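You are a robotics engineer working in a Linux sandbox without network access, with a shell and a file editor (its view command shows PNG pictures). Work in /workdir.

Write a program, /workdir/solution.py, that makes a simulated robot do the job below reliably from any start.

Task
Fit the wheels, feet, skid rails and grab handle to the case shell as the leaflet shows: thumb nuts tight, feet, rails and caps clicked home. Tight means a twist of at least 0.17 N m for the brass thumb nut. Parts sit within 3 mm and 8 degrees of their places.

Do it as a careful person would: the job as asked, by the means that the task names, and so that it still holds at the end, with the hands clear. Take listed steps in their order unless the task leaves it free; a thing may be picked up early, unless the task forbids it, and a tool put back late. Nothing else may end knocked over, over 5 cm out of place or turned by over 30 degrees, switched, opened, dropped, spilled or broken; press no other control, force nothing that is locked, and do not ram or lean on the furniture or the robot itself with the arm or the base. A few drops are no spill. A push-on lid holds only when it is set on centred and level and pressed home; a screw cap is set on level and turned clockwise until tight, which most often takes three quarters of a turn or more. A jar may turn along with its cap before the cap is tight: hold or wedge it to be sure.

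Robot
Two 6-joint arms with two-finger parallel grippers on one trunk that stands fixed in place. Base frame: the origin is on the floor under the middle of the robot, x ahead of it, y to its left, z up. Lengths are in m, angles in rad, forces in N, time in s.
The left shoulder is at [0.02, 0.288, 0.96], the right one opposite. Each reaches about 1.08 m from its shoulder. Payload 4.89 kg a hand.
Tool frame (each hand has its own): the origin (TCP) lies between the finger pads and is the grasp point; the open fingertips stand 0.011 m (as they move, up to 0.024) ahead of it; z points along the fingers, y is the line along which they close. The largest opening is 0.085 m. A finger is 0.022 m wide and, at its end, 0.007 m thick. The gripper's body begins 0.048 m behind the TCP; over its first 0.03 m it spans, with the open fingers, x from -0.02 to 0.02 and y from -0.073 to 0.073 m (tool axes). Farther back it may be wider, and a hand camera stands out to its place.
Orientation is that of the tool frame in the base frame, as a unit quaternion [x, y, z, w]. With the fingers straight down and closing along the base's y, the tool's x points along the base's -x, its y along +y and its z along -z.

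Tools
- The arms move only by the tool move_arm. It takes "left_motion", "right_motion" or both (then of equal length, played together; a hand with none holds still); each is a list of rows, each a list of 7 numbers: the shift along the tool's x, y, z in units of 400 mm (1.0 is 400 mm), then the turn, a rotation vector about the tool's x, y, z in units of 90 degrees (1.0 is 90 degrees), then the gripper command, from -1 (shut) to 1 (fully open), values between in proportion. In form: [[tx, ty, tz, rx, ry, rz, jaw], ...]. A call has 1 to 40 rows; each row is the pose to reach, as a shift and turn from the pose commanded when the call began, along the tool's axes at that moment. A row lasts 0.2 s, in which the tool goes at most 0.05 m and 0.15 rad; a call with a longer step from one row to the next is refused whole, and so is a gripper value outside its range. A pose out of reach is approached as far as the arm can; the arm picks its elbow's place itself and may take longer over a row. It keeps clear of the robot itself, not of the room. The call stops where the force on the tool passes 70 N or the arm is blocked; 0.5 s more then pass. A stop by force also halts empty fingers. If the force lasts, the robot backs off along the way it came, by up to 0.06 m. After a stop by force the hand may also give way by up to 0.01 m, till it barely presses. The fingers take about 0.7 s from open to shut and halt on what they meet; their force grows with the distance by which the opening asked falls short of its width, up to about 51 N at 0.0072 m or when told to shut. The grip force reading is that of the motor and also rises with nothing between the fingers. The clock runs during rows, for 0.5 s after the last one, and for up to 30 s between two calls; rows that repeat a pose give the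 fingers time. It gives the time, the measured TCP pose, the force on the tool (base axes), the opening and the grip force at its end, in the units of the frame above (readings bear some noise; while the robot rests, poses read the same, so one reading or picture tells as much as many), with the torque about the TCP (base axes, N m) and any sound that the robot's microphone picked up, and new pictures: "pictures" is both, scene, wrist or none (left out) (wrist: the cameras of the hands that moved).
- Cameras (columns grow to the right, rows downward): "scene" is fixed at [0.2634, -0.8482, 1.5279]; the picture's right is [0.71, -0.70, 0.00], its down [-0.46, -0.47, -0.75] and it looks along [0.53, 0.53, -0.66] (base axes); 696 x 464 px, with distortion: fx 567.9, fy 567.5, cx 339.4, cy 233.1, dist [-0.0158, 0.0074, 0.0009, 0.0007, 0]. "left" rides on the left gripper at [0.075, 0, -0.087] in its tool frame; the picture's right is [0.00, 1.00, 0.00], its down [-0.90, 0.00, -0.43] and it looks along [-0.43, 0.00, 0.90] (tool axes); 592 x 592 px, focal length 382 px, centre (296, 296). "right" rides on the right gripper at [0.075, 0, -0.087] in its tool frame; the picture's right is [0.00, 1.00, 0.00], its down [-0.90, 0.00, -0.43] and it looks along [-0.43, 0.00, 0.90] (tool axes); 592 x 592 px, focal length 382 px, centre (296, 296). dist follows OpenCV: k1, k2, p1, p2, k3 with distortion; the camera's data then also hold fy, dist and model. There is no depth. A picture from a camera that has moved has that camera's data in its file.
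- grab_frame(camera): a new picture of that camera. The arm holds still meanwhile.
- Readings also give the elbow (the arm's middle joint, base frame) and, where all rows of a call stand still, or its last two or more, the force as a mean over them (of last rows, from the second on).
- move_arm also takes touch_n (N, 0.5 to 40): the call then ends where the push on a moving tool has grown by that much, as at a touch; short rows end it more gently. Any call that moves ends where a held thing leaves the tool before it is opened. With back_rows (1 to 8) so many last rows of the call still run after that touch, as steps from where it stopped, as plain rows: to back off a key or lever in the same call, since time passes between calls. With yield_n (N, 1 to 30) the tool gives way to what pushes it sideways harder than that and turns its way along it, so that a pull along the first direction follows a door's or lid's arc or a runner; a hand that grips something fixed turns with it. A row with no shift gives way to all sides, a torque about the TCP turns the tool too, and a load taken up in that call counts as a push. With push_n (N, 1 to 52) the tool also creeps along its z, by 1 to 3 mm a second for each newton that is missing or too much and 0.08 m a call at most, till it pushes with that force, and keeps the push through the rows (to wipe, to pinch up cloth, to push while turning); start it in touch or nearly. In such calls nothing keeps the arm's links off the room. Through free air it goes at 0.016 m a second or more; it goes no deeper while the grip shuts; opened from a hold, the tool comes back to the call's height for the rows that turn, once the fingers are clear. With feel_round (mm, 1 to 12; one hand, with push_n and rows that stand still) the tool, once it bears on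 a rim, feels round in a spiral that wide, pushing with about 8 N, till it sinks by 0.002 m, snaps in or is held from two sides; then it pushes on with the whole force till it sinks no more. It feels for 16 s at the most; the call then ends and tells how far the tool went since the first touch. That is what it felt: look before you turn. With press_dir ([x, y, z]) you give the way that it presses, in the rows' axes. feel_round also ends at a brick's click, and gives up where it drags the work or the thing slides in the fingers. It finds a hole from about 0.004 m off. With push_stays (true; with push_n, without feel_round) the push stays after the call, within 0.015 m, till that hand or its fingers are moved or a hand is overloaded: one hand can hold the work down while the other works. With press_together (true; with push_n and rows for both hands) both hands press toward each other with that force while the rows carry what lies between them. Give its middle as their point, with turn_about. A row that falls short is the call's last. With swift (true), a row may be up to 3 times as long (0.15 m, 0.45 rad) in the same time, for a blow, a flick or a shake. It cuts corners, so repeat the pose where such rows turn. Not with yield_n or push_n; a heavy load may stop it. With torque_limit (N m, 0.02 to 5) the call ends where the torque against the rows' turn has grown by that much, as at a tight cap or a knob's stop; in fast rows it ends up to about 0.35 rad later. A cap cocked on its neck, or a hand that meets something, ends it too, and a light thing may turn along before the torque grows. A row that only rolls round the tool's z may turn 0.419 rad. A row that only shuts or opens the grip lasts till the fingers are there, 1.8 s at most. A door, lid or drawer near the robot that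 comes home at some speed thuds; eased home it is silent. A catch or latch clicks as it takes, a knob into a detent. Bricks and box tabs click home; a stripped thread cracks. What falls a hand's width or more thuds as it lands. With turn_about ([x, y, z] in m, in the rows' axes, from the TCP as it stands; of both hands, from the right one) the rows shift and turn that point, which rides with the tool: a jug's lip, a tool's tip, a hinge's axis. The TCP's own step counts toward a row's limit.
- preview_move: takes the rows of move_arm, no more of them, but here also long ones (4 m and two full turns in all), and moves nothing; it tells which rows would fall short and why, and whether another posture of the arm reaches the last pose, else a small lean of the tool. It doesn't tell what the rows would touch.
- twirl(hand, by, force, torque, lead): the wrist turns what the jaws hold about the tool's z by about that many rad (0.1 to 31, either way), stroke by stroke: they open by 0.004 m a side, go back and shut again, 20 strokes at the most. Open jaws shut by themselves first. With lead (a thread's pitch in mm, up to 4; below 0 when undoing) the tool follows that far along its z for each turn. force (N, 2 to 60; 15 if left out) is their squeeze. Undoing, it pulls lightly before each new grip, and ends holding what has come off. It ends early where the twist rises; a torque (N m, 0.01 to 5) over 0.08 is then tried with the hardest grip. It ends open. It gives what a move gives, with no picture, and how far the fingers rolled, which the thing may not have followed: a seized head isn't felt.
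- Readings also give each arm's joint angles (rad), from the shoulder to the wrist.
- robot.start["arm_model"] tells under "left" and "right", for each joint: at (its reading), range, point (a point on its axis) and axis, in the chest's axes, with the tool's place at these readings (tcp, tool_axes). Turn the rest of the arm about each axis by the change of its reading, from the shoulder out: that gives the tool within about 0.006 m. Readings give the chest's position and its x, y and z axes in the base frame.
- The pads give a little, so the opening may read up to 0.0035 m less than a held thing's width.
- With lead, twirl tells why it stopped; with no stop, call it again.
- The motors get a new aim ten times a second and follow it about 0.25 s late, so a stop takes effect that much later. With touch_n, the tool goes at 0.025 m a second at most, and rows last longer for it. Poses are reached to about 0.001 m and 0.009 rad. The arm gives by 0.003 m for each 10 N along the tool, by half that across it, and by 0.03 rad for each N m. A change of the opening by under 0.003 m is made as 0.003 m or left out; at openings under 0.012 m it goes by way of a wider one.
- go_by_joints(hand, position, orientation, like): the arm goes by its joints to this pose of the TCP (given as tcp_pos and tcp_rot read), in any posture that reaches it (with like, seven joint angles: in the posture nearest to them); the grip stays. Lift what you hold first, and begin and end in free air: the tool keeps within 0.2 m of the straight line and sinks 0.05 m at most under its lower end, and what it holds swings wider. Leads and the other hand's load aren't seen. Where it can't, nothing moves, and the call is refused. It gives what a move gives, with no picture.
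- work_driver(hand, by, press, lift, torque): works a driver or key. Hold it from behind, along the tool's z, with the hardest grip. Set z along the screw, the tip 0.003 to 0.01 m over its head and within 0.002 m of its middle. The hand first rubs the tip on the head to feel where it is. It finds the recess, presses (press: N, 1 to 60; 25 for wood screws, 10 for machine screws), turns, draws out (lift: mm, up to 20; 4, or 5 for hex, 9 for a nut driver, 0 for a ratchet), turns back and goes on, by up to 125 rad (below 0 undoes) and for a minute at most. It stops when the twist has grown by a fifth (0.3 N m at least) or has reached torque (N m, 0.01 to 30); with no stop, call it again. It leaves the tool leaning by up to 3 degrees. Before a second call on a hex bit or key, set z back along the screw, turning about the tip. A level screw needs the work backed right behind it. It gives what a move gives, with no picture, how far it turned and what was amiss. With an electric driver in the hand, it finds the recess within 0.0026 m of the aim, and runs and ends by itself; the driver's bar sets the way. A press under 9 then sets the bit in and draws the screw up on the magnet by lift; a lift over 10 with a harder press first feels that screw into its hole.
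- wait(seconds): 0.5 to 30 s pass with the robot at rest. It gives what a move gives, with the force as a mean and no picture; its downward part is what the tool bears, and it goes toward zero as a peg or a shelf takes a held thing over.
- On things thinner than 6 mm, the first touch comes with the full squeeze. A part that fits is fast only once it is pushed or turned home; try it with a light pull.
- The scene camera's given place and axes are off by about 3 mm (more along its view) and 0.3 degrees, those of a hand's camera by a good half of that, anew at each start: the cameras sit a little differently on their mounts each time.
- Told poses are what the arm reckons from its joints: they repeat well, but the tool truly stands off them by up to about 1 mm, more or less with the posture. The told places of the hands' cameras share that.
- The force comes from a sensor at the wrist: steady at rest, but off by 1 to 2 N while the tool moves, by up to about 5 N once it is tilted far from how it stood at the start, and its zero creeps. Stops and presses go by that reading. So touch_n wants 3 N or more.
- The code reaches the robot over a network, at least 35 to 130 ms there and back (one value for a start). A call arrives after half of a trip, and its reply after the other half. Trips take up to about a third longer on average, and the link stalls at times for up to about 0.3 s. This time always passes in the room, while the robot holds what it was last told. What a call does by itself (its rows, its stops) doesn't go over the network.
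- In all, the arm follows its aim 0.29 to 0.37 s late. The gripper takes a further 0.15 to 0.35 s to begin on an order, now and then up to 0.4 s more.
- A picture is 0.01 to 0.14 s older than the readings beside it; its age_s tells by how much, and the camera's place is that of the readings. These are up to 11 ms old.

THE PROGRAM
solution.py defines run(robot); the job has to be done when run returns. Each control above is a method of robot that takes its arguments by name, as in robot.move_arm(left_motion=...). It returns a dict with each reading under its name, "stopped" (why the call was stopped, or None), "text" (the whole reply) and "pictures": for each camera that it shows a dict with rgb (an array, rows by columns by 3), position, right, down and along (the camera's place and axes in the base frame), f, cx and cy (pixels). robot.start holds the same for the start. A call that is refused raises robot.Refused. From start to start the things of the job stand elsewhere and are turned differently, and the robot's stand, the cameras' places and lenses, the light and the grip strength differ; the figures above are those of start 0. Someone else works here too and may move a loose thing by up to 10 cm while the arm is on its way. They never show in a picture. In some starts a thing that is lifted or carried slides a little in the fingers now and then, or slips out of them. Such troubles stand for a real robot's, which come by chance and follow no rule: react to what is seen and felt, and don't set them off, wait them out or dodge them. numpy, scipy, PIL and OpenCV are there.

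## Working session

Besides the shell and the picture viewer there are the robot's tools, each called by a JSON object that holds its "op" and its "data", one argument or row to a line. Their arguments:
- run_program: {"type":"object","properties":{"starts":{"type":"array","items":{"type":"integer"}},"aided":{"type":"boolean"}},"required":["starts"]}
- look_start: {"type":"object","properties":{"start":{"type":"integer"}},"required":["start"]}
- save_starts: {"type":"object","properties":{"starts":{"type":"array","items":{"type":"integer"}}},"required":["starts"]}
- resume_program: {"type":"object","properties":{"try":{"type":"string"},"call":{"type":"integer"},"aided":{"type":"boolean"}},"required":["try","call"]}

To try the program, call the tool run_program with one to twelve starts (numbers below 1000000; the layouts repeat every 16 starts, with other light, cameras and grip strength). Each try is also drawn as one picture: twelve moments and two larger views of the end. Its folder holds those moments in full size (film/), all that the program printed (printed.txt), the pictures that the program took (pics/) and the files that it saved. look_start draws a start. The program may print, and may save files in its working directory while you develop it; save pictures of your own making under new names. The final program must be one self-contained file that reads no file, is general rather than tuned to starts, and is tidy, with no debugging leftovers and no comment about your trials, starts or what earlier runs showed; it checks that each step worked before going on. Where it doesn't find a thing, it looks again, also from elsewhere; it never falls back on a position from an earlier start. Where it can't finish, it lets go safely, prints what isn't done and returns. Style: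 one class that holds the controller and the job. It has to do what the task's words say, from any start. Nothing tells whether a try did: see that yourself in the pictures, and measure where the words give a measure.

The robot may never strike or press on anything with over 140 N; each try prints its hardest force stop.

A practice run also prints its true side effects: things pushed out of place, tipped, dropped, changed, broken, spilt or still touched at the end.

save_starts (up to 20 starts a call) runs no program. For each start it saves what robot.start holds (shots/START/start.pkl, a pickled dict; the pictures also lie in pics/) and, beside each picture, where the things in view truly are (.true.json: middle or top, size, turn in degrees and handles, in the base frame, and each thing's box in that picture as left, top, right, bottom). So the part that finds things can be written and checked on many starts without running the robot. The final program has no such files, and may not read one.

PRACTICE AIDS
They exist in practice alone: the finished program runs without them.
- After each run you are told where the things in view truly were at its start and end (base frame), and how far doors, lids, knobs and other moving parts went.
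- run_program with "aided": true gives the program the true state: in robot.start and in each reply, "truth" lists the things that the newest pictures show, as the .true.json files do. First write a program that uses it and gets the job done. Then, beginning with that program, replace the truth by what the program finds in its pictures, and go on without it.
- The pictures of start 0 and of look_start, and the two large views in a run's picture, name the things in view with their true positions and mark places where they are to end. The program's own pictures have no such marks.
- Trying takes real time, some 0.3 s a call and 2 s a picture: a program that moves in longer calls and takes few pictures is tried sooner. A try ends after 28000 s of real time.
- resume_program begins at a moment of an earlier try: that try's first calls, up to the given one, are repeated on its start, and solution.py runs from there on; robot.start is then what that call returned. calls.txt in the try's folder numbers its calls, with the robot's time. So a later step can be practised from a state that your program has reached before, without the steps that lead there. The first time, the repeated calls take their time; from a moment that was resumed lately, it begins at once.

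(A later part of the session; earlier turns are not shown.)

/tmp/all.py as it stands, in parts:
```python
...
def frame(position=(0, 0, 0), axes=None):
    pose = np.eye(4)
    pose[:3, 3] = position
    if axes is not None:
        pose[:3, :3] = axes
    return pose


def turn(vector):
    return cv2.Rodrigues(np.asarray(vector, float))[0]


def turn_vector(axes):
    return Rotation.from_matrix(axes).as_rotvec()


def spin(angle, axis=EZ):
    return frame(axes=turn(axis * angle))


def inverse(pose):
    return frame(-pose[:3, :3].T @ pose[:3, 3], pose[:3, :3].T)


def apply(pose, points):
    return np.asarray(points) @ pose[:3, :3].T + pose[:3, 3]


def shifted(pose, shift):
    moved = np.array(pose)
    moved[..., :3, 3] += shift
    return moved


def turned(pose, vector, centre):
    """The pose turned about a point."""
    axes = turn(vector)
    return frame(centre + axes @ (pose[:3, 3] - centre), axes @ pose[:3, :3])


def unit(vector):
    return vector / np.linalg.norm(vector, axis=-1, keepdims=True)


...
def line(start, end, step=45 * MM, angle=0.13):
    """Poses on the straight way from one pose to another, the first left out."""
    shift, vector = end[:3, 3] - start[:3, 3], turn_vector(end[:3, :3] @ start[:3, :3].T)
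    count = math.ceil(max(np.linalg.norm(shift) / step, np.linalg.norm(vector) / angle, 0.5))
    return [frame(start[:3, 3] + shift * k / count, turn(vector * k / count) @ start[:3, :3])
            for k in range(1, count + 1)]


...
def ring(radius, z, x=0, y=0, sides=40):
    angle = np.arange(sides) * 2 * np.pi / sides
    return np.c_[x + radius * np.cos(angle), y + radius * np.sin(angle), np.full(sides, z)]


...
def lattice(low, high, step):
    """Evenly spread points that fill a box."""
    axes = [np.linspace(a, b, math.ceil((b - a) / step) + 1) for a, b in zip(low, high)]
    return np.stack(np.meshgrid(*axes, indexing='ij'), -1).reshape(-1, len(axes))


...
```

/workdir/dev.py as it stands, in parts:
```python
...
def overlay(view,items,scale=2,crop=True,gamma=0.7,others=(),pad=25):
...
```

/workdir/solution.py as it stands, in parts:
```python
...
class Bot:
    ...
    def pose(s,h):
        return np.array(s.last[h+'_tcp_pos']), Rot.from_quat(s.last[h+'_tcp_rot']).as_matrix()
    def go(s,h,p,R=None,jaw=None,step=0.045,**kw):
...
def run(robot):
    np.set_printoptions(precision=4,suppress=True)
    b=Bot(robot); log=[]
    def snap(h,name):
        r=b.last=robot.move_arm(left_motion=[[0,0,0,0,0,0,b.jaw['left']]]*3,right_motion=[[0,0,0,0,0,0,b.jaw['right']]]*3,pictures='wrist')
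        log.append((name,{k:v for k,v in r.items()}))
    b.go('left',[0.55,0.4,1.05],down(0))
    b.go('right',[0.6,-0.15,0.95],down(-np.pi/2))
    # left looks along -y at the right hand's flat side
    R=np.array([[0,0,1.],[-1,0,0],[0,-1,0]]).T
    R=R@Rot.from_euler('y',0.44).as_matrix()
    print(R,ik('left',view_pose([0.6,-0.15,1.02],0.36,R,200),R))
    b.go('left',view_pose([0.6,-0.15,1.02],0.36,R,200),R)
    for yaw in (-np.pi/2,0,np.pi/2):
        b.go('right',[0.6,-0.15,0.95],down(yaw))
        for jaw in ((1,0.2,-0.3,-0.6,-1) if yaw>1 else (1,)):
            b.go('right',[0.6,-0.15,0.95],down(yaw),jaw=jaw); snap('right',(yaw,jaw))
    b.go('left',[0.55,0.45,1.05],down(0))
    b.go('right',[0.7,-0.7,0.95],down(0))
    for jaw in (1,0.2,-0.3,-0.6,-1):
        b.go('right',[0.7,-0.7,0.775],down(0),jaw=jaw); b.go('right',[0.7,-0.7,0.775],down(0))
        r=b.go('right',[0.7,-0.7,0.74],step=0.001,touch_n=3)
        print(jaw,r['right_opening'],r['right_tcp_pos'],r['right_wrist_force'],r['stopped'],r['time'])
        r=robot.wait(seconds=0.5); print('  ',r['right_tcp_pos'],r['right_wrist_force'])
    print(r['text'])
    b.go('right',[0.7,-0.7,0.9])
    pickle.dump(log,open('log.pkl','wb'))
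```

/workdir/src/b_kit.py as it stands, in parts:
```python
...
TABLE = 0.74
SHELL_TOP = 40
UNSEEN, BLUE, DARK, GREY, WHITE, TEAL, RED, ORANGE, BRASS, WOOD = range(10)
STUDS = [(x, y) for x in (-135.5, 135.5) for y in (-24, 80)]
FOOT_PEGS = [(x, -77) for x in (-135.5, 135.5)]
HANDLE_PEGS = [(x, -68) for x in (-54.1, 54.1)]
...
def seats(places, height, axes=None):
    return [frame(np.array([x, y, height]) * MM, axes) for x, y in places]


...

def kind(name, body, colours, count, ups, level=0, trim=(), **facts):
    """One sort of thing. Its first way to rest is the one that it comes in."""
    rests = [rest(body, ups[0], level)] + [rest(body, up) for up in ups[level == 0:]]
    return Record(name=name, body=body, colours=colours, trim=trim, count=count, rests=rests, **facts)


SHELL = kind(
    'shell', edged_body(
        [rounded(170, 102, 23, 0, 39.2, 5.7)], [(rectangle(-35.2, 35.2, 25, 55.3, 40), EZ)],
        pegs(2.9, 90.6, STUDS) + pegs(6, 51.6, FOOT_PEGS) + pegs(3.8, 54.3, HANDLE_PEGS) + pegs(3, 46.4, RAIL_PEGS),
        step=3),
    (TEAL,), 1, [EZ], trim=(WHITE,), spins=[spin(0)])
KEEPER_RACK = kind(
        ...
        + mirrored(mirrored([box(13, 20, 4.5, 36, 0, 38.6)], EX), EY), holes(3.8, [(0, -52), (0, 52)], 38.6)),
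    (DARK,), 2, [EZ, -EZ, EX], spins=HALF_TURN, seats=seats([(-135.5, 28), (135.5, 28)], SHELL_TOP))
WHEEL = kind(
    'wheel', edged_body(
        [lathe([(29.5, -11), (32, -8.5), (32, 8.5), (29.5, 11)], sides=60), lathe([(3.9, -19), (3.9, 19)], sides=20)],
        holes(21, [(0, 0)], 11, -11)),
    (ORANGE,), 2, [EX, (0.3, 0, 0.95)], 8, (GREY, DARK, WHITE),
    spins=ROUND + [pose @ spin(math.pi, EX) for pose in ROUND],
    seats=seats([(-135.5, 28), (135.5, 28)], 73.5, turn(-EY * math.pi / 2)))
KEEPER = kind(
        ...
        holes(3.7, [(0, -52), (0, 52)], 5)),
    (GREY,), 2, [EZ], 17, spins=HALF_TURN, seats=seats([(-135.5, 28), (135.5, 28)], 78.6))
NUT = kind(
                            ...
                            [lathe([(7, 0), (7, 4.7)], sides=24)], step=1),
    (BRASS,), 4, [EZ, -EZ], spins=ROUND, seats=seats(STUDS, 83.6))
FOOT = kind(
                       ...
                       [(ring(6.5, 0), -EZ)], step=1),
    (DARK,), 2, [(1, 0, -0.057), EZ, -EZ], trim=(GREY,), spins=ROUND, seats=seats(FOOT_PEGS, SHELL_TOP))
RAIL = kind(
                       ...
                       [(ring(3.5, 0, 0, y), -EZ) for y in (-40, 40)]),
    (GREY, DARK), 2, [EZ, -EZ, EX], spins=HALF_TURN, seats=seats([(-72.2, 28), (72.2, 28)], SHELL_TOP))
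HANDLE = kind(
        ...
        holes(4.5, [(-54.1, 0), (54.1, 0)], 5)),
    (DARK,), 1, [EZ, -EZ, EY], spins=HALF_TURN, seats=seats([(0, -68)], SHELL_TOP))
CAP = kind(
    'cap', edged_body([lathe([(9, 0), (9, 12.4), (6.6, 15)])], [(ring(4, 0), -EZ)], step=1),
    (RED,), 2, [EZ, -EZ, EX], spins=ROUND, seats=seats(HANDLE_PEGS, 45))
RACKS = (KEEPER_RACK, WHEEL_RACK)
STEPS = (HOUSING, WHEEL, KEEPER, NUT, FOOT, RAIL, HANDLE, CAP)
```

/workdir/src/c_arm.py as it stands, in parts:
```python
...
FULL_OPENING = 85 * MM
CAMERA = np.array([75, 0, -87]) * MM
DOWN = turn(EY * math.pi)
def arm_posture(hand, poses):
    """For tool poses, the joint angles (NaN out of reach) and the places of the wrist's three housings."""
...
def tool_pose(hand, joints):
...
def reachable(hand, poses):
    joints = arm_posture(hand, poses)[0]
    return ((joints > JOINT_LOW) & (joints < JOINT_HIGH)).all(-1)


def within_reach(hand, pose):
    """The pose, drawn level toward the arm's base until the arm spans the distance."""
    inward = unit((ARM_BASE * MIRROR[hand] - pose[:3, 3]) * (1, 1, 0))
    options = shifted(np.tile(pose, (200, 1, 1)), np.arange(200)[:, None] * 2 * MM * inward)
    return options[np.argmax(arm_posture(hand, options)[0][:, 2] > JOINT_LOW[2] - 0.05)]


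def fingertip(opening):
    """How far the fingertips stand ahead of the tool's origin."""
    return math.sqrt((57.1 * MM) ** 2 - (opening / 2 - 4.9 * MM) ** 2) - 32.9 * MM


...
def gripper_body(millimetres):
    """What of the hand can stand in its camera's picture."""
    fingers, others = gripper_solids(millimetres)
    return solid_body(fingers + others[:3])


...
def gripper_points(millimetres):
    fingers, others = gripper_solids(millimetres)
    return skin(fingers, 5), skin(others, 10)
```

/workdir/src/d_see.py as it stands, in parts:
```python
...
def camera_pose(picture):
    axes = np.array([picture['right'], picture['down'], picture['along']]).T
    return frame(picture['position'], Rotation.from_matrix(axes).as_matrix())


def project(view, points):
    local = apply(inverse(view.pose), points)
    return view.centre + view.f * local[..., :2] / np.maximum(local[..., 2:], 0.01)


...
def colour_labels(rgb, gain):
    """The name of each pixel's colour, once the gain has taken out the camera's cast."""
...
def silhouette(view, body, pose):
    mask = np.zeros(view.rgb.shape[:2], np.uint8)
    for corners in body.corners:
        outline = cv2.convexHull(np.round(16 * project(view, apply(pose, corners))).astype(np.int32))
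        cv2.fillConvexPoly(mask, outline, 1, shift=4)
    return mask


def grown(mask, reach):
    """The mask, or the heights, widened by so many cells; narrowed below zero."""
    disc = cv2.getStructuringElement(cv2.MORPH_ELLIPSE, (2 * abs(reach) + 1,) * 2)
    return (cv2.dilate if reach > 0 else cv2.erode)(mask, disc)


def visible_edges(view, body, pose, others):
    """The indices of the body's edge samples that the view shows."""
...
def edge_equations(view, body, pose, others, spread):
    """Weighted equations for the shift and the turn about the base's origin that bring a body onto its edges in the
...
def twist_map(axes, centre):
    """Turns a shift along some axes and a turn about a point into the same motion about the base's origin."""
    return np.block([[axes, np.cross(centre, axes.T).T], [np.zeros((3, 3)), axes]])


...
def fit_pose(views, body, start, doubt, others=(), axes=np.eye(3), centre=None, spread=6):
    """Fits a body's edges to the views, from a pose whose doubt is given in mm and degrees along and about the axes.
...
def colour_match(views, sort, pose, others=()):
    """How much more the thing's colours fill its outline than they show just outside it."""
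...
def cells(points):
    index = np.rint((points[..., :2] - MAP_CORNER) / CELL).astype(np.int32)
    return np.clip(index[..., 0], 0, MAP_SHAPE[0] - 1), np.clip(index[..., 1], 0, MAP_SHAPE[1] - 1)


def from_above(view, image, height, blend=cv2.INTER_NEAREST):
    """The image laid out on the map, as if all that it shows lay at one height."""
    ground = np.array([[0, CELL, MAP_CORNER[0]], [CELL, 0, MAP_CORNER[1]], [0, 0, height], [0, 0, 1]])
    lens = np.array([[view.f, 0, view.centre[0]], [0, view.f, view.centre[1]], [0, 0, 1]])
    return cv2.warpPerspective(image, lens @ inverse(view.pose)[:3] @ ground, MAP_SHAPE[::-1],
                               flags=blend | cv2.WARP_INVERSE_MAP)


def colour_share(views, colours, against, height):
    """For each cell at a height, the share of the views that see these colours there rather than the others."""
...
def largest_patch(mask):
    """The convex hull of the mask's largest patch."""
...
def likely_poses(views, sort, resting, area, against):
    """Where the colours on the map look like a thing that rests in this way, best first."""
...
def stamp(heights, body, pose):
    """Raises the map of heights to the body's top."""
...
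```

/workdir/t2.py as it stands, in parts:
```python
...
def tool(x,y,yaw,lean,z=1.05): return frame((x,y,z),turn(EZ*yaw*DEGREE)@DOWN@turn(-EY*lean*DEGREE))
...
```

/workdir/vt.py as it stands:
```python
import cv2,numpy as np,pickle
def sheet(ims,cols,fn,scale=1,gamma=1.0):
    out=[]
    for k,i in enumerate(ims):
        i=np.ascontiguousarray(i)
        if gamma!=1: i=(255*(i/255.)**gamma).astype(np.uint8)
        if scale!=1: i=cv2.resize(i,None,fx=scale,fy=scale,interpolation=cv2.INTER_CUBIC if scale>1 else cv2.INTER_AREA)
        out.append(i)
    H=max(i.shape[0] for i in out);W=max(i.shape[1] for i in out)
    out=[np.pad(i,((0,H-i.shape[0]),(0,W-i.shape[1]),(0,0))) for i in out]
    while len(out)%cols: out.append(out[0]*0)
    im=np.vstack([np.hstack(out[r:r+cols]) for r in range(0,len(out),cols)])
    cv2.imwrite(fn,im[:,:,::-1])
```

```bash
cd /workdir && python - <<'E'
s=open('src/b_kit.py').read()
s=s.replace('''def kind(name''','''def grip(point, across, width, bites):
    """The ways to pinch a thing at a point: tool poses in its frame, from all round the line along which the fingers
    close, with the fingertips so many mm past the point."""
    across, holds, costs = unit(np.array(across, float)), [], []
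    first = -EZ if abs(across[2]) < 0.5 else EX
    for angle in np.arange(0, 360, 5) * DEGREE:
        ahead = turn(across * angle) @ first
        for bite in bites:
            for side in (across, -across):
                holds.append(frame(np.array(point) * MM + (bite * MM - fingertip(width * MM)) * ahead,
                                   np.c_[np.cross(side, ahead), side, ahead]))
                costs.append(0.4 * bites.index(bite) / len(bites))
    return Record(point=np.array(point) * MM, width=width * MM, holds=np.array(holds), costs=np.array(costs))


def kind(name''')
s=s.replace("""trim=(WHITE,), spins=[spin(0)])""","""trim=(WHITE,), spins=[spin(0)],
    grips=[grip((x, -52, 47), EY, 62, (3, 0)) for x in (-135.5, 135.5)]
    + [grip((side * 103.8, 74, 44), (63.3, side * 12, 0), 70, (2, 0)) for side in (-1, 1)])""")
s=s.replace("seats=seats([(-135.5, 28), (135.5, 28)], SHELL_TOP))","seats=seats([(-135.5, 28), (135.5, 28)], SHELL_TOP),\n    entry=50.6, slack=3, grips=[grip((0, 0, 22), EX, 40, (10, 4))])")
s=s.replace("73.5, turn(-EY * math.pi / 2)))","73.5, turn(-EY * math.pi / 2)),\n    entry=37, slack=2.5, grips=[grip((0, 0, 0), EZ, 22, (-11, -14))])")
s=s.replace("(135.5, 28)], 78.6))","(135.5, 28)], 78.6),\n    entry=27, slack=6, grips=[grip((0, 0, 2.5), EX, 40, (5, 3, 1.5, 0))])")
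s=s.replace("seats=seats(STUDS, 83.6))","seats=seats(STUDS, 83.6),\n    entry=7, slack=6.5, grips=[grip((0, 0, 8.4), EY, 24.8, (4, 2, 0))])")
s=s.replace("seats=seats(FOOT_PEGS, SHELL_TOP))","seats=seats(FOOT_PEGS, SHELL_TOP),\n    entry=11.6, slack=9, grips=[grip((0, 0, 36), EY, 27.5, (10, 6, 3))])")
s=s.replace("(72.2, 28)], SHELL_TOP))","(72.2, 28)], SHELL_TOP),\n    entry=6.4, slack=5, grips=[grip((0, 0, 9), EX, 16, (5, 3, 1))])")
s=s.replace("seats=seats([(0, -68)], SHELL_TOP))","seats=seats([(0, -68)], SHELL_TOP),\n    entry=14.3, slack=3, grips=[grip((0, 0, 29), EY, 20, (8, 4))])")
s=s.replace("seats=seats(HANDLE_PEGS, 45))","seats=seats(HANDLE_PEGS, 45),\n    entry=9.3, slack=7.5, grips=[grip((0, 0, 8), EY, 18, (4, 2, 0))])")
open('src/b_kit.py','w').write(s)
E
git init -q 2>/dev/null; mv src/b_kit.py src/c_kit.py; mv src/c_arm.py src/b_arm.py
cat > src/e_plan.py <<'E'


# ---------------------------------------------------------------- planning grasps

TAKE_GAP, RELEASE_GAP = 6 * MM, 3 * MM
MARGINS = ((1, np.inf), (2, 0.3), (4, 0.1))
WRIST_BALL = np.vstack([ring(60 * math.cos(a), -60 * math.sin(a), sides=8) for a in (0, 0.6, 1.2)]) * MM
LENS_AXES = np.array([(0, -0.903, -0.43), (1, 0, 0), (0, -0.43, 0.903)])


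def upright_tool(position, yaw=0.0, lean=0.0):
    """Fingers down; a lean swings them away from the camera."""
    return frame(position, turn(EZ * yaw) @ DOWN @ turn(-EY * lean))


def hand_points(opening, shut_to=None):
    """Points of the fingers and of the rest of the hand; the fingertips as far ahead as at the narrower opening."""
    fingers, others = gripper_points(round(min(opening, FULL_OPENING) / MM))
    return fingers + EZ * (fingertip(shut_to or opening) - fingertip(opening)), others


def room(heights):
    """The map of heights, widened by each margin."""
    return [grown(heights, reach) for reach, _ in MARGINS]


def effort(hand, poses, headroom=40 * MM):
    """How awkward each tool pose is for the arm: infinite where it is out of reach or its fingers don't close level."""
    cost = np.full(poses.shape[:-2], np.inf)
    level = (np.abs(poses[..., 2, 1]) < 0.07) & (poses[..., 2, 2] < -0.5)
    poses = poses[level]
    joints = arm_posture(hand, poses)[0]
    strain = (2 * np.arccos(np.minimum(-poses[:, 2, 2], 1)) ** 2 + 0.5 * np.maximum(-poses[:, 2, 0], 0)
              + np.maximum(0.6 - joints[:, 2], 0) + 0.01 * joints[:, 5] ** 2)
    cost[level] = np.where(reachable(hand, poses) & reachable(hand, shifted(poses, EZ * headroom)), strain, np.inf)
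    return cost


def placed_points(hand, poses, points):
    """Points that ride with the tool, and points on the wrist, for each tool pose."""
    wrist = arm_posture(hand, poses)[1][:, :, None] + WRIST_BALL
    return np.concatenate([points @ poses[:, :3, :3].transpose(0, 2, 1) + poses[:, None, :3, 3],
                           np.nan_to_num(wrist.reshape(len(poses), -1, 3))], axis=1)


def crowding(hand, poses, points, maps):
    """How near the hand comes to things at each tool pose: infinite where it would touch them."""
    fingers, others = points
    where = placed_points(hand, poses, np.vstack([fingers, others]))
    where[:, :len(fingers), 2] -= 1 * MM
    where[:, len(fingers):, 2] -= 4 * MM
    index, cost = cells(where), np.zeros(len(poses))
    for heights, (_, price) in zip(maps, MARGINS):
        cost += np.where((heights[index] > where[..., 2]).any(1), price, 0)
    return cost


def best_hold(hand, pinch, ends, bound=np.inf):
    """The cheapest way to hold a thing that suits every end of a move. An end gives the poses that the thing may have
    there, the hand's points and the maps. Gives the cost and, for each end, the thing's pose and the tool's."""
    tools = [poses[None] @ pinch.holds[:, None] for poses, _, _ in ends]
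    efforts = [effort(hand, poses) for poses in tools]
    least = pinch.costs + sum(costs.min(1) for costs in efforts)
    best = None
    for hold in np.argsort(least):
        if least[hold] >= bound:
            break
        total, picks = pinch.costs[hold], []
        for (poses, points, maps), options, costs in zip(ends, tools, efforts):
            usable = np.flatnonzero(total + costs[hold] < bound)
            if not len(usable):
                total = np.inf
                break
            costs = costs[hold, usable] + crowding(hand, options[hold, usable], points, maps)
            total += costs.min()
            picks.append((poses[usable[costs.argmin()]], options[hold, usable[costs.argmin()]]))
        if total < bound:
            bound, best = total, picks
    return (bound, best) if best else (np.inf, None)
E
cat > src/f_job.py <<'E'


# ---------------------------------------------------------------- the controller and the job

ON_TABLE = np.array([1, 1, 0, 0, 0, 0.5])
PARKED = {'left': upright_tool((0.45, 0.55, 1.05)), 'right': upright_tool((0.45, -0.55, 1.05))}
LOOKOUTS = {'right': [(0.69, -0.08, -45, 0), (0.76, -0.08, 40, 10), (0.69, -0.33, 45, 0), (0.8, -0.33, -35, 12),
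                      (0.69, -0.6, -45, 0), (0.78, -0.6, 35, 10)],
            'left': [(0.69, 0.16, -45, 0), (0.78, 0.1, 40, 12), (0.69, 0.42, 45, 0), (0.79, 0.38, -35, 12)]}


class CaseFitter:
    class Setback(Exception):
        """A step didn't go as planned."""

    def __init__(self, robot):
        self.robot = robot
        self.tool, self.opening, self.jaw = {}, {}, dict.fromkeys(HANDS, 1.0)
        self.mount_error = dict.fromkeys(HANDS, np.eye(4))
        self.gain = {}
        self.shell = self.held = self.table = self.leaflet = None
        self.loose, self.racks, self.fitted = [], [], []
        self.note(robot.start)

    # ------------------------------------------------------------ moving

    def note(self, reply):
        self.reply = reply
        for hand in HANDS:
            self.tool[hand] = frame(reply[hand + '_tcp_pos'], Rotation.from_quat(reply[hand + '_tcp_rot']).as_matrix())
            self.opening[hand] = reply[hand + '_opening']
        return reply

    def follow(self, hand, poses, pictures='none', **options):
        """Moves the tool through poses. Gives the reason if it is stopped on the way."""
        poses = list(poses)
        while poses:
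            back, previous, rows = inverse(self.tool[hand]), self.tool[hand], []
            while poses and len(rows) < 40 and np.linalg.norm(turn_vector((back @ previous)[:3, :3])) < 1.5:
                previous, *further = line(previous, poses[0])
                if not further:
                    poses.pop(0)
                step = back @ previous
                rows.append([*step[:3, 3] / 0.4, *turn_vector(step[:3, :3]) / (math.pi / 2), self.jaw[hand]])
            self.note(self.robot.move_arm(**{hand + '_motion': np.array(rows).tolist()},
                                          pictures='none' if poses else pictures, **options))
            if self.reply['stopped']:
                return self.reply['stopped']
        return None

    def move(self, hand, poses, **options):
        """Moves through free air."""
        reason = self.follow(hand, poses, **options)
        if reason:
            raise self.Setback(f'the {hand} hand was stopped: {reason}')

    def set_opening(self, hand, opening):
        """Sets the opening that the next rows ask for."""
        self.jaw[hand] = min(2 * opening / FULL_OPENING - 1, 1.0)

    def open_to(self, hand, opening):
        self.set_opening(hand, opening)
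        self.follow(hand, [self.tool[hand]])

    def rise(self, hand, height):
        self.move(hand, [within_reach(hand, pose)
                         for pose in line(self.tool[hand], shifted(self.tool[hand], EZ * height), 12 * MM)])

    def route(self, hand, goal):
        """A way up, across and down to a tool pose, as low as the things on the table allow."""
        heights = grown(self.heights(), 8) + 14 * MM
        points = np.vstack([*hand_points(self.opening[hand]), *hand_points((self.jaw[hand] + 1) / 2 * FULL_OPENING)])[::3]
        if self.held:
            points = np.vstack([points, apply(self.held.hold, self.held.sort.body.points[::5])])
        for height in max(self.tool[hand][2, 3], goal[2, 3]) + np.arange(15) * 0.02:
            up, down = ([within_reach(hand, pose) for pose in line(end, shifted(end, EZ * (height - end[2, 3])), 0.03)]
                        for end in (self.tool[hand], goal))
            first, last = arm_posture(hand, np.array([up[-1], down[-1]]))[0]
            count = 3 * math.ceil(max(np.linalg.norm(up[-1][:3, 3] - down[-1][:3, 3]) / 0.04,
                                      np.abs(last - first).max() / 0.11, 0.5))
            across = [tool_pose(hand, joints) for joints in np.linspace(first, last, count + 1)]
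            where = placed_points(hand, np.array(across), points)
            if (where[..., 2] > heights[cells(where)]).all():
                return up + [up[-1]] + across[3::3] + down[::-1] + [goal]
        raise self.Setback(f'no free way for the {hand} hand')

    def way_to(self, hand, goal):
        """Sends the other hand aside and gives this hand's route."""
        other = HANDS[hand == 'left']
        if np.linalg.norm(self.tool[other][:3, 3] - PARKED[other][:3, 3]) > 0.02:
            self.move(other, self.route(other, PARKED[other]))
        return self.route(hand, goal)

    def look(self, hand, poses=()):
        """Moves through the poses, comes to rest and gives the hand camera's view."""
        poses = list(poses) or [self.tool[hand]]
        self.move(hand, poses + poses[-1:] * 2, pictures='wrist')
        picture = self.reply['pictures'][hand]
        view = Record(hand=hand, pose=camera_pose(picture) @ self.mount_error[hand], f=picture['f'],
                      centre=np.array([picture['cx'], picture['cy']]) - 0.5, rgb=picture['rgb'],
                      image=GAMMA[picture['rgb']], tool=self.tool[hand],
                      gripper=gripper_body(max(round(self.opening[hand] / MM), 0)))
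        if self.gain:
            self.label(view)
        return view

    def look_at(self, hand, point, near, distance=0.21):
        """Looks at a point from as steeply above as the arm can, in a posture like that of a tool pose."""
        options, slants = [], []
        for yaw, lean, row in lattice((-180, -20, -0.4), (160, 40, 0), 20) * (DEGREE, DEGREE, 1):
            axes = upright_tool((0, 0, 0), yaw, lean)[:3, :3]
            sight = axes @ LENS_AXES @ unit(np.array([0, row, 1]))
            options.append(frame(point - distance * sight - axes @ CAMERA, axes))
            slants.append(math.acos(min(-sight[2], 1)))
        options = np.array(options)
        change = np.abs(arm_posture(hand, options)[0] - arm_posture(hand, near)[0]).sum(1)
        costs = np.where(reachable(hand, options), 2 * np.array(slants) + 0.3 * change, np.inf)
        costs += crowding(hand, options, hand_points(FULL_OPENING), room(self.heights() + 10 * MM))
        if not np.isfinite(costs.min()):
            raise self.Setback('no place to look from')
        return self.look(hand, self.way_to(hand, options[costs.argmin()]))

    # ------------------------------------------------------------ what is where

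    def things(self):
        """Every known thing that isn't held, the fitted ones at their seats."""
        for part in self.fitted:
            part.pose = self.shell.pose @ part.seat
        return [thing for thing in [self.shell, *self.racks, *self.loose, *self.fitted]
                if thing and thing is not self.held]

    def heights(self, without=None):
        """The map of how high things stand."""
        if self.table is None:
            return np.full(MAP_SHAPE, TABLE + 0.15, np.float32)
        heights = TABLE + self.leaflet
        for thing in self.things():
            if thing is not without:
                stamp(heights, thing.sort.body, thing.pose)
        return heights

    def screens(self, thing):
        """The bodies that may hide a thing."""
        screens = [(other.sort.body, other.pose, 0.4 * MM) for other in self.things() if other is not thing]
        if self.held and self.held is not thing:
            screens.append((self.held.sort.body, self.tool[self.held.hand] @ self.held.hold, MM))
        return screens

    def label(self, view):
        view.labels = colour_labels(view.rgb, self.gain[view.hand])
        view.labels[grown(silhouette(view, view.gripper, view.tool), 4) > 0] = UNSEEN

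    def balance(self, views):
        """Takes each camera's colour cast from the table."""
        for hand in HANDS:
            colours = np.vstack([from_above(view, view.rgb[:340], TABLE)[150:330:3, 150:720:3].reshape(-1, 3)
                                 for view in views if view.hand == hand]).astype(float)
            plain = colours[(colours.min(1) > 60) & (colours.min(1) > 0.6 * colours.max(1))]
            self.gain[hand] = (TABLE_COLOUR / np.median(plain, axis=0)).astype(np.float32)
        for view in views:
            self.label(view)

    def map_room(self, views):
        """Finds the table's top, and the heights of the leaflet that stands on it."""
        every = range(BLUE, WOOD + 1)
        self.table = largest_patch(grown((colour_share(views, (BLUE, TEAL), every, TABLE) > 0.6).astype(np.uint8), -2))
        paper = largest_patch((colour_share(views, (WHITE, GREY), every, TABLE) > 0.6) & (grown(self.table, -6) > 0))
        behind = np.maximum.accumulate(paper, axis=0)
        self.leaflet = grown(np.minimum(np.cumsum(behind, axis=0) * 2.5 * CELL, 0.3).astype(np.float32), 2)

    def measure(self, views, thing, doubt, **options):
        """Fits a thing in the views that show most of it. Gives its pose and how well it matches."""
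        body, screens = thing.sort.body, self.screens(thing)
        shown = [len(visible_edges(view, body, thing.pose, screens)) for view in views]
        views = [views[k] for k in np.argsort(shown)[::-1][:3] if shown[k] >= max(8, 0.3 * max(shown))]
        if not views:
            return thing.pose, 0
        pose, edges = fit_pose(views, body, thing.pose, doubt, screens, **options)
        self.last_fit = (views, body, pose, screens, edges, colour_match(views, thing.sort, pose, screens))  # DEV
        return pose, (edges + colour_match(views, thing.sort, pose, screens)) / 2

    def find(self, views, sorts, area, ways=1):
        """The things of some sorts that the views show within an area."""
        candidates = []
        for sort in sorts:
            for resting in sort.rests[:ways]:
                for guess in likely_poses(views, sort, resting, area, (BLUE, WOOD)):
                    middle = apply(guess, sort.body.middle)
                    same_both_ways = len(sort.spins) > 1 and abs(resting[2, 2]) > 0.999 or sort is WHEEL
                    for angle in (0,) if same_both_ways else (0, math.pi):
                        thing = Record(sort=sort, pose=turned(guess, EZ * angle, middle))
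                        thing.pose, thing.match = self.measure(views, thing, 10 * ON_TABLE,
                                                               spread=3 + 70 * sort.body.radius)
                        thing.merit = thing.match + 0.03 * (resting is sort.rests[0])
                        candidates.append(thing)
        found, taken = [], np.zeros(MAP_SHAPE, np.float32)
        for thing in sorted(candidates, key=lambda candidate: -candidate.merit):
            own = np.zeros(MAP_SHAPE, np.float32)
            stamp(own, thing.sort.body, thing.pose)
            known = sum(other.sort is thing.sort for other in found + self.fitted)
            if thing.match > 0.5 and known < thing.sort.count and (taken[own > 0] > 0).mean() < 0.25:
                found.append(thing)
                taken += own
        self.candidates = candidates  # DEV
        return found

    def take_stock(self, views):
        """Finds the shell, the racks and the loose parts anew."""
        area = grown(self.table, 2) & (self.leaflet == 0)
        self.loose, self.racks = [], []
        fitted, self.fitted, self.shell = self.fitted, [], None
        shells = self.find(views, [SHELL], area)
        if shells:
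            self.shell, self.fitted = shells[0], fitted
            self.loose = self.find(views, STEPS, area)
            self.racks = self.find(views, RACKS, area)

    def calibrate(self, views):
        """Finds how each camera sits on its mount, so that all views agree on where the things are."""
        things = [self.shell, *self.loose]
        told = [view.pose for view in views]
        doubt = np.r_[np.tile(np.repeat([2 * MM, 0.2 * DEGREE], 3), 2),
                      np.tile(np.repeat([0.25 * MM, 0.04 * DEGREE], 3), len(views)), np.ones(3 * len(things))]
        errors, first_thing = np.zeros(len(doubt)), 12 + 6 * len(views)
        for spread in (5, 4, 3, 2, 1.5, 1.5):
            normal, pull = np.diag(doubt ** -2.0), -errors / doubt ** 2
            for v, view in enumerate(views):
                camera = twist_map(view.pose[:3, :3], view.pose[:3, 3])
                for t, thing in enumerate(things):
                    rows, offsets, _ = edge_equations(view, thing.sort.body, thing.pose, self.screens(thing), spread)
                    own = twist_map(np.eye(3), thing.pose[:3, 3])[:, [0, 1, 5]]
                    rows = rows @ np.c_[-camera, -camera, own] * (1 if thing is self.shell else 0.5)
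                    where = np.r_[6 * HANDS.index(view.hand) + np.arange(6), 12 + 6 * v + np.arange(6),
                                  first_thing + 3 * t + np.arange(3)]
                    normal[np.ix_(where, where)] += rows.T @ rows
                    pull[where] += rows.T @ offsets * (1 if thing is self.shell else 0.5)
            normal[first_thing + 2::3, first_thing + 2::3] += np.eye(len(things)) * 400
            step = np.linalg.solve(normal, pull)
            errors[:first_thing] += step[:first_thing]
            for thing, (x, y, yaw) in zip(things, step[first_thing:].reshape(-1, 3)):
                thing.pose = shifted(turned(thing.pose, EZ * yaw, thing.pose[:3, 3]), (x, y, 0))
            mounts = [frame(error[:3], turn(error[3:])) for error in errors[:first_thing].reshape(-1, 6)]
            self.mount_error = dict(zip(HANDS, mounts))
            for view, pose, own_error in zip(views, told, mounts[2:]):
                view.pose = pose @ self.mount_error[view.hand] @ own_error
        self.dev('mount', errors[:12] * 1000, 'per view', errors[12:first_thing].reshape(-1, 6).std(0) * 1000)  # DEV

    def survey(self):
        """Looks over the whole table."""
        views = []
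        for hand, lookouts in LOOKOUTS.items():
            self.set_opening(hand, FULL_OPENING)
            for x, y, yaw, lean in lookouts:
                views.append(self.look(hand, self.way_to(hand, upright_tool((x, y, 1.05), yaw * DEGREE, lean * DEGREE))))
        if self.table is None:
            self.balance(views)
            self.map_room(views)
            self.take_stock(views)
            self.calibrate(views)
        self.take_stock(views)
        self.dev_things()  # DEV
E
cat > src/g_job.py <<'E'

    # ------------------------------------------------------------ taking and setting down

    def plan(self, part, start, target, drop=0.0):
        """The cheapest hand and hold for moving a part between two poses, or None."""
        sort, others = part.sort, self.heights(without=part)
        around = others.copy()
        stamp(around, sort.body, start)
        at_start, at_target, best = room(around), room(others), Record(cost=np.inf)
        for pinch in sort.grips:
            fingers, rest_of_hand = hand_points(pinch.width + 2 * RELEASE_GAP)
            releasing = np.vstack([fingers, hand_points(pinch.width)[0]]), rest_of_hand
            ends = [(start @ np.array(sort.spins), hand_points(pinch.width + 2 * TAKE_GAP, pinch.width), at_start),
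                    (shifted(target, EZ * drop) @ np.array(sort.spins), releasing, at_target)]
            for hand in HANDS:
                cost, picks = best_hold(hand, pinch, ends, best.cost)
                if picks:
                    best = Record(cost=cost, hand=hand, pinch=pinch, start=picks[0][0], take=picks[0][1],
                                  target=shifted(picks[1][0], -EZ * drop))
        return best if np.isfinite(best.cost) else None

    def take(self, part, plan):
        """Looks at a part from close by, grips it and measures how it sits in the fingers."""
        hand, width, body = plan.hand, plan.pinch.width, part.sort.body
        part.pose = plan.start
        self.set_opening(hand, width + 2 * TAKE_GAP)
        view = self.look_at(hand, apply(part.pose, body.middle), plan.take, 0.17 + 0.8 * body.radius)
        pose, match = self.measure([view], part, 3 * ON_TABLE, spread=10)
        self.dev_fit('seen', part, pose, match)  # DEV
        if match < 0.55:
            raise self.Setback(f'the {part.sort.name} is not where it was')
        grasp = pose @ inverse(part.pose) @ plan.take
        part.pose = pose
        self.move(hand, self.way_to(hand, shifted(grasp, EZ * 30 * MM)))
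        if self.follow(hand, line(self.tool[hand], grasp, 4 * MM), touch_n=6):
            raise self.Setback(f'the fingers met something beside the {part.sort.name}')
        self.set_opening(hand, 0)
        view = self.look(hand)
        pose, match = self.measure([view], part, (0.7, 2, 0.4, 0.5, 0.5, 2), axes=level_axes(grasp), spread=8)
        self.dev_fit('gripped', part, pose, match)  # DEV
        if abs(self.opening[hand] - width) > 5 * MM or match < 0.45:
            raise self.Setback(f'the fingers missed the {part.sort.name}')
        part.pose, part.hand, part.hold = pose, hand, inverse(view.tool) @ pose
        self.held = part

    def check_hold(self, view):
        """Measures anew how the held part sits in the fingers."""
        part = self.held
        part.pose = view.tool @ part.hold
        pose, match = self.measure([view], part, (0.4, 0.4, 0.3, 0.4, 0.6, 0.4), axes=view.tool[:3, :3], spread=4)
        self.dev_fit('in hand', part, pose, match)  # DEV
        part.hold = inverse(view.tool) @ pose

    def check_shell(self, view, doubt=3):
        """Measures the shell anew."""
        pose, match = self.measure([view], self.shell, doubt * ON_TABLE, spread=8)
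        self.dev_fit('shell', self.shell, pose, match)  # DEV
        if match > 0.5:
            self.shell.pose = pose

    def line_up(self, seat):
        """Brings the held part just over its seat on the shell."""
        part, hand = self.held, self.held.hand

        def over(height):
            return shifted(self.shell.pose @ seat, EZ * height * MM) @ inverse(part.hold)

        way = self.way_to(hand, within_reach(hand, over(part.sort.entry + 25)))
        for _ in range(2):
            view = self.look(hand, way)
            self.check_hold(view)
            self.check_shell(view)
            way = line(self.tool[hand], over(part.sort.entry + 5), 8 * MM)
        self.dev('off', self.misfit(seat) * 1000)  # DEV

    def misfit(self, seat):
        """Where the held part is, seen from its seat."""
        return (self.tool[self.held.hand] @ self.held.hold)[:3, 3] - (self.shell.pose @ seat)[:3, 3]

    def let_go(self, hand, width):
        self.open_to(hand, width + 2 * RELEASE_GAP)
        self.held = None


def level_axes(tool):
    """Level axes with y along the line on which the fingers close."""
    across = unit(tool[:3, 1] * (1, 1, 0))
    return np.c_[np.cross(across, EZ), across, EZ]
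E
cat > devwrap.py <<'E'


# ======================================================================== DEV
import pickle, io, base64, zlib, time as _time, traceback
np.set_printoptions(precision=2, suppress=True, linewidth=170)
_SORTS = {s.name: s for s in (SHELL, *RACKS, *STEPS)}
_REFS = {'S' + n: s for n, s in _SORTS.items()}
_REFS.update({f'G{n}{k}': g for n, s in _SORTS.items() for k, g in enumerate(getattr(s, 'grips', []))})
_IDS = {id(v): k for k, v in _REFS.items()}
class _P(pickle.Pickler):
    def persistent_id(self, o): return _IDS.get(id(o))
class _U(pickle.Unpickler):
    def persistent_load(self, n): return _REFS[n]
class Spy:
    def __init__(s, robot):
        s._r = robot; s.start = robot.start; s.Refused = robot.Refused; s.n = 0; s.t = 0; s.truth = None
        s.f = open('calls.pkl', 'wb'); s._save('start', {}, robot.start)
    def _save(s, name, kw, r):
        r = dict(r); r['pictures'] = {h: {k: v for k, v in p.items() if k != 'rgb'} for h, p in (r.get('pictures') or {}).items()}
        pickle.dump((s.n, name, kw, r), s.f); s.f.flush()
    def __getattr__(s, name):
        f = getattr(s._r, name)
        def call(**kw):
            r = f(**kw); s.n += 1; s._save(name, kw, r); s.t = r.get('time', s.t)
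            extra = [l for l in r['text'].split('\n') if not l.startswith(('left_', 'right_', 'time', 'chest', 'truth')) and l.strip()]
            extra = [l[:260] for l in extra if 'picture' not in l[:40] and 'changed by as much' not in l]
            if extra: print(f'  [{s.n}] {name}:', ' | '.join(extra))
            return r
        return call
def _dev(self, *a): print(f'[{self.robot.n} {self.robot.t:.0f}s]', *[round(float(x), 3) if isinstance(x, (float, np.floating)) else x for x in a], flush=True)
def _dev_things(self):
    for th in self.things():
        print(f"    {th.sort.name:12s} {getattr(th, 'match', 0):.2f} up {th.pose[2,2]:5.2f}", (apply(th.pose, th.sort.body.middle) * 1000).round(1), round(math.degrees(math.atan2(th.pose[1, 0], th.pose[0, 0])), 1))
def _dev_fit(self, tag, thing, pose, match):
    d = (apply(pose, thing.sort.body.middle) - apply(thing.pose, thing.sort.body.middle)) * 1000
    if not hasattr(self, 'last_fit') or self.last_fit[2] is not pose: self.dev(tag, thing.sort.name, 'not in view'); return
    views, body, _, screens, e, c = self.last_fit
    self.dev(tag, thing.sort.name, f'e{e:.2f} c{c:.2f}', d, np.degrees(turn_vector(pose[:3, :3] @ thing.pose[:3, :3].T)), f'open {self.opening[views[0].hand]*1000:.1f}' if tag in ('gripped', 'in hand') else '')
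    with open('fits.pkl', 'ab') as f:
        pickle.dump((self.robot.n, tag, thing.sort.name, views[0].hand, project(views[0], apply(pose, body.points[visible_edges(views[0], body, pose, screens)])).astype(np.float32), pose, thing.pose, views[0].pose), f)
def _dev_save(self, tag=''):
    b = io.BytesIO(); _P(b).dump({k: v for k, v in self.__dict__.items() if k not in ('robot', 'reply', 'last_fit', 'candidates', 'views', 'view')})
    open(f'state_{self.robot.n}.z', 'wb').write(zlib.compress(b.getvalue())); self.dev('=====', tag)
CaseFitter.dev, CaseFitter.dev_things, CaseFitter.dev_fit, CaseFitter.dev_save = _dev, _dev_things, _dev_fit, _dev_save
def make(robot):
    job = CaseFitter(Spy(robot))
    if STATE:
        job.__dict__.update(_U(io.BytesIO(zlib.decompress(base64.b64decode(STATE)))).load()); job.note(robot.start); job.robot.n = FIRST
    return job
E
cat > build.py <<'E'
"""build.py final | build.py [exp.py] [state file]"""
import sys,glob,base64,re
src=''.join(open(f).read() for f in sorted(glob.glob('src/*.py')))
a=sys.argv[1:]
if a==['final']:
    out=''.join(l for l in src.splitlines(True) if not l.rstrip().endswith('# DEV'))
else:
    exp=[x for x in a if x.endswith('.py')]; st=[x for x in a if x.endswith('.z')]
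    out=src+open('devwrap.py').read()
    out+='STATE=%r\nFIRST=%d\n'%((base64.b64encode(open(st[0],'rb').read()).decode(),int(re.search(r'_(\d+)\.z',st[0])[1])) if st else ('',0))
    out+=open(exp[0]).read() if exp else 'def run(robot):\n    job = make(robot); t = _time.process_time(); job.work(); print("cpu", _time.process_time() - t)\n'
open('solution.py','w').write(out); compile(out,'s','exec'); print(len(out.splitlines()),'lines')
E
cat > x1.py <<'E'
def run(robot):
    J=make(robot)
    J.survey(); J.dev_save('surveyed')
E
python build.py x1.py && python -c "import solution"
```

```text
1124 lines
```

{"op": "run_program", "data": {
  "starts": [3],
  "aided": true
}}

```text
start 3: the program ran to its end; ended at 49 s after 12 calls; force stops 0; side effects: none; picture: runs/008_start3/film.png
truly, at the start (base frame, m): teal case shell middle [0.807, -0.113, 0.785], turned -87.0 degrees; black wheel housing middle [0.723, 0.142, 0.759], turned -86.0 degrees; orange case wheel middle [0.878, -0.349, 0.78], turned 178.0 degrees; grey axle keeper middle [0.894, 0.218, 0.759], turned -90.0 degrees; black wheel housing middle [0.713, 0.222, 0.759], turned -102.0 degrees; orange case wheel middle [0.875, -0.439, 0.78], turned 178.0 degrees; grey axle keeper middle [0.893, 0.128, 0.759], turned -90.0 degrees; black grab handle middle [0.753, -0.44, 0.757], turned 135.0 degrees; black case foot middle [0.976, -0.199, 0.754], turned -106.0 degrees; grey skid rail middle [0.95, 0.337, 0.748], turned -116.0 degrees; red handle cap middle [0.654, -0.314, 0.747], turned 74.0 degrees; black case foot middle [1.03, -0.54, 0.754], turned -53.0 degrees; grey skid rail middle [0.734, 0.349, 0.748], turned 33.0 degrees; red handle cap middle [0.754, -0.324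, 0.747], turned -115.0 degrees; brass thumb nut middle [0.783, -0.565, 0.746], turned -18.0 degrees; brass thumb nut middle [0.719, -0.545, 0.746], turned -30.0 degrees
truly, at the end (base frame, m): teal case shell middle [0.807, -0.113, 0.785], turned -87.0 degrees; black wheel housing middle [0.723, 0.142, 0.759], turned -86.0 degrees; orange case wheel middle [0.878, -0.349, 0.78], turned 178.0 degrees; grey axle keeper middle [0.894, 0.218, 0.759], turned -90.0 degrees; black wheel housing middle [0.713, 0.222, 0.759], turned -102.0 degrees; orange case wheel middle [0.875, -0.439, 0.78], turned 178.0 degrees; grey axle keeper middle [0.893, 0.128, 0.759], turned -90.0 degrees; black grab handle middle [0.753, -0.44, 0.757], turned 135.0 degrees; grey skid rail middle [0.95, 0.337, 0.748], turned -116.0 degrees; red handle cap middle [0.654, -0.314, 0.747], turned 74.0 degrees; black case foot middle [1.03, -0.54, 0.754], turned -53.0 degrees; grey skid rail middle [0.734, 0.349, 0.748], turned 33.0 degrees; brass thumb nut middle [0.783, -0.565, 0.746], turned -18.0 degrees; brass thumb nut middle [0.719, -0.545, 0.746], turned -30.0 degrees; brass thumb nut middle [0.653, -0.373, 0.746], turned -60.0 degrees; keeper board middle [0.893, 0.173, 0.748], turned -90.0 degrees
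  [1] move_arm: left joints allow a turn about the tool's z of: [2.269, -3.665]
  [2] move_arm: right joints allow a turn about the tool's z of: [1.92, -4.014]
  [3] move_arm: right joints allow a turn about the tool's z of: [3.491, -2.618]
  [4] move_arm: right joints allow a turn about the tool's z of: [3.84, -2.094]
  [5] move_arm: right joints allow a turn about the tool's z of: [2.443, -3.491]
  [6] move_arm: right joints allow a turn about the tool's z of: [2.618, -3.316]
  [7] move_arm: right joints allow a turn about the tool's z of: [4.014, -1.92]
  [8] move_arm: right joints allow a turn about the tool's z of: [3.665, -2.269]
  [9] move_arm: left joints allow a turn about the tool's z of: [2.443, -3.665]
  [10] move_arm: left joints allow a turn about the tool's z of: [4.014, -1.92]
  [11] move_arm: left joints allow a turn about the tool's z of: [3.491, -2.443]
  [12] move_arm: left joints allow a turn about the tool's z of: [2.269, -3.84]
[12 49s] mount [ 0.59 -1.08  1.32  4.22  1.73 -1.55 -1.14 -0.21 -2.08  0.46  0.1   2.3 ] per view [0.17 0.16 0.16 0.5  0.2  0.56]
    shell        0.93 up  1.00 [ 806.9 -112.9  785.3] -86.5
    keeper rack  0.80 up  1.00 [893.6 168.2 748.5] 89.6
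    wheel rack   0.55 up  1.00 [ 875.3 -347.2  748. ] 93.8
    cap          0.90 up  1.00 [ 754.4 -323.7  747.5] 2.7
    cap          0.89 up  1.00 [ 653.8 -313.4  747.5] 1.7
    thumb nut    0.87 up  1.00 [ 783.1 -564.3  746. ] -0.9
    keeper       0.86 up  1.00 [893.  127.7 759.5] 89.5
    keeper       0.86 up  1.00 [893.7 217.6 759.5] 89.5
    thumb nut    0.85 up  1.00 [ 653.5 -372.7  746. ] 0.4
    housing      0.84 up  1.00 [712.5 222.1 759.3] 78.1
    foot         0.83 up -0.06 [1030.8 -540.3  753.9] -52.4
    thumb nut    0.83 up  1.00 [ 711.1 -343.1  746. ] 0.0
    housing      0.80 up  1.00 [723.5 142.1 759.3] 94.3
    thumb nut    0.80 up  1.00 [ 719.3 -544.7  746. ] -0.3
    rail         0.80 up  1.00 [735.2 348.4 747.8] 33.2
    rail         0.79 up  1.00 [951.2 337.  747.8] 64.1
    handle       0.77 up  1.00 [ 753.4 -439.9  756.7] 135.0
    wheel        0.74 up -0.00 [ 877.9 -349.7  780. ] -91.9
    wheel        0.72 up  0.00 [ 875.  -438.3  780. ] 88.1
[12 49s] ===== surveyed
```

```bash
cd /workdir && sed -i "s/if 'picture' not in l\[:40\] and/if 'picture' not in l[:40] and 'joints allow' not in l and/" devwrap.py && cat >> dev.py <<'E'
exec(open('/workdir/devwrap.py').read())
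def calls(run):
    out={}
    with open(f'/workdir/runs/{run}/calls.pkl','rb') as f:
        while True:
            try: n,name,kw,r=pickle.load(f)
            except EOFError: break
            out[n]=(name,kw,r)
    return out
def picfile(run,n,h):
    return f'/workdir/runs/{run}/pics/{n:03d}_{h}.png'
def pic(run,n,h): return np.ascontiguousarray(cv2.imread(picfile(run,n,h))[:,:,::-1])
class Replay:
    class Refused(Exception): pass
    class End(BaseException): pass
    def __init__(s,run,first=0):
        s.run=run; s.c=calls(run); s.n=first; s.start=s.c[first][2] if first in s.c else s.c[0][2]; s.t=0
    def __getattr__(s,name):
        def call(**kw):
            s.n+=1
            if s.n not in s.c: raise s.End()
            nm,_,r=s.c[s.n]; assert nm==name,(s.n,nm,name); r=dict(r); s.t=r.get('time',0)
            r['pictures']={h:dict(p,rgb=pic(s.run,s.n,h)) for h,p in r['pictures'].items()}
            return r
        return call
def load(run,n=0):
    J=CaseFitter(Replay(run,n))
    if n: J.__dict__.update(_U(io.BytesIO(zlib.decompress(open(f'/workdir/runs/{run}/state_{n}.z','rb').read()))).load()); J.note(J.robot.start)
    return J
def viewof(J,run,n):
    r=calls(run)[n][2]; h=list(r['pictures'])[0]; keep=J.robot
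    J.robot=Replay(run,n-1); J.move=lambda *a,**k: J.note(J.robot.move_arm()); v=J.look(h); del J.move; J.robot=keep
    return v
def fits(run):
    out=[]
    with open(f'/workdir/runs/{run}/fits.pkl','rb') as f:
        while True:
            try: out.append(pickle.load(f))
            except EOFError: return out
def hmap(J):
    im=np.clip((J.heights()-TABLE)*1800+40*J.table,0,255).astype(np.uint8); return np.dstack([im]*3)[::-1,::-1]
os.chdir('/tmp')
_sheet=sheet
def sheet(ims,cols,fn='v/a.png',*a,**k): _sheet(ims,cols,'/workdir/'+fn,*a,**k)
E
cat > t.py <<'E'
from dev import *
run='008_start3'
J=load(run,12)
V=[viewof(J,run,n) for n in range(3,13)]
items=[(t.sort.body,t.pose) for t in J.things()]
sheet([overlay(V[i],items,1,False) for i in (0,1,2,3,7)]+[hmap(J)[:,150:742]],3)
E
python t.py
```

```text
[ WARN:0@0.641] global loadsave.cpp:275 findDecoder imread_('/workdir/runs/008_start3/pics/003_right.png'): can't open/read file: check file path/integrity
Traceback (most recent call last):
  File "/workdir/t.py", line 4, in <module>
    V=[viewof(J,run,n) for n in range(3,13)]
       ~~~~~~^^^^^^^^^
  File "/workdir/dev.py", line 58, in viewof
    J.robot=Replay(run,n-1); J.move=lambda *a,**k: J.note(J.robot.move_arm()); v=J.look(h); del J.move; J.robot=keep
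                                                                                 ~~~~~~^^^
  File "/tmp/all.py", line 818, in look
    self.move(hand, poses + poses[-1:] * 2, pictures='wrist')
    ~~~~~~~~~^^^^^^^^^^^^^^^^^^^^^^^^^^^^^^^^^^^^^^^^^^^^^^^^
  File "/workdir/dev.py", line 58, in <lambda>
    J.robot=Replay(run,n-1); J.move=lambda *a,**k: J.note(J.robot.move_arm()); v=J.look(h); del J.move; J.robot=keep
                                                          ~~~~~~~~~~~~~~~~^^
  File "/workdir/dev.py", line 49, in call
    r['pictures']={h:dict(p,rgb=pic(s.run,s.n,h)) for h,p in r['pictures'].items()}
                                ~~~^^^^^^^^^^^^^
  File "/workdir/dev.py", line 38, in pic
    def pic(run,n,h): return np.ascontiguousarray(cv2.imread(picfile(run,n,h))[:,:,::-1])
                                                  ~~~~~~~~~~~~~~~~~~~~~~~~~~~~^^^^^^^^^^
TypeError: 'NoneType' object is not subscriptable
```

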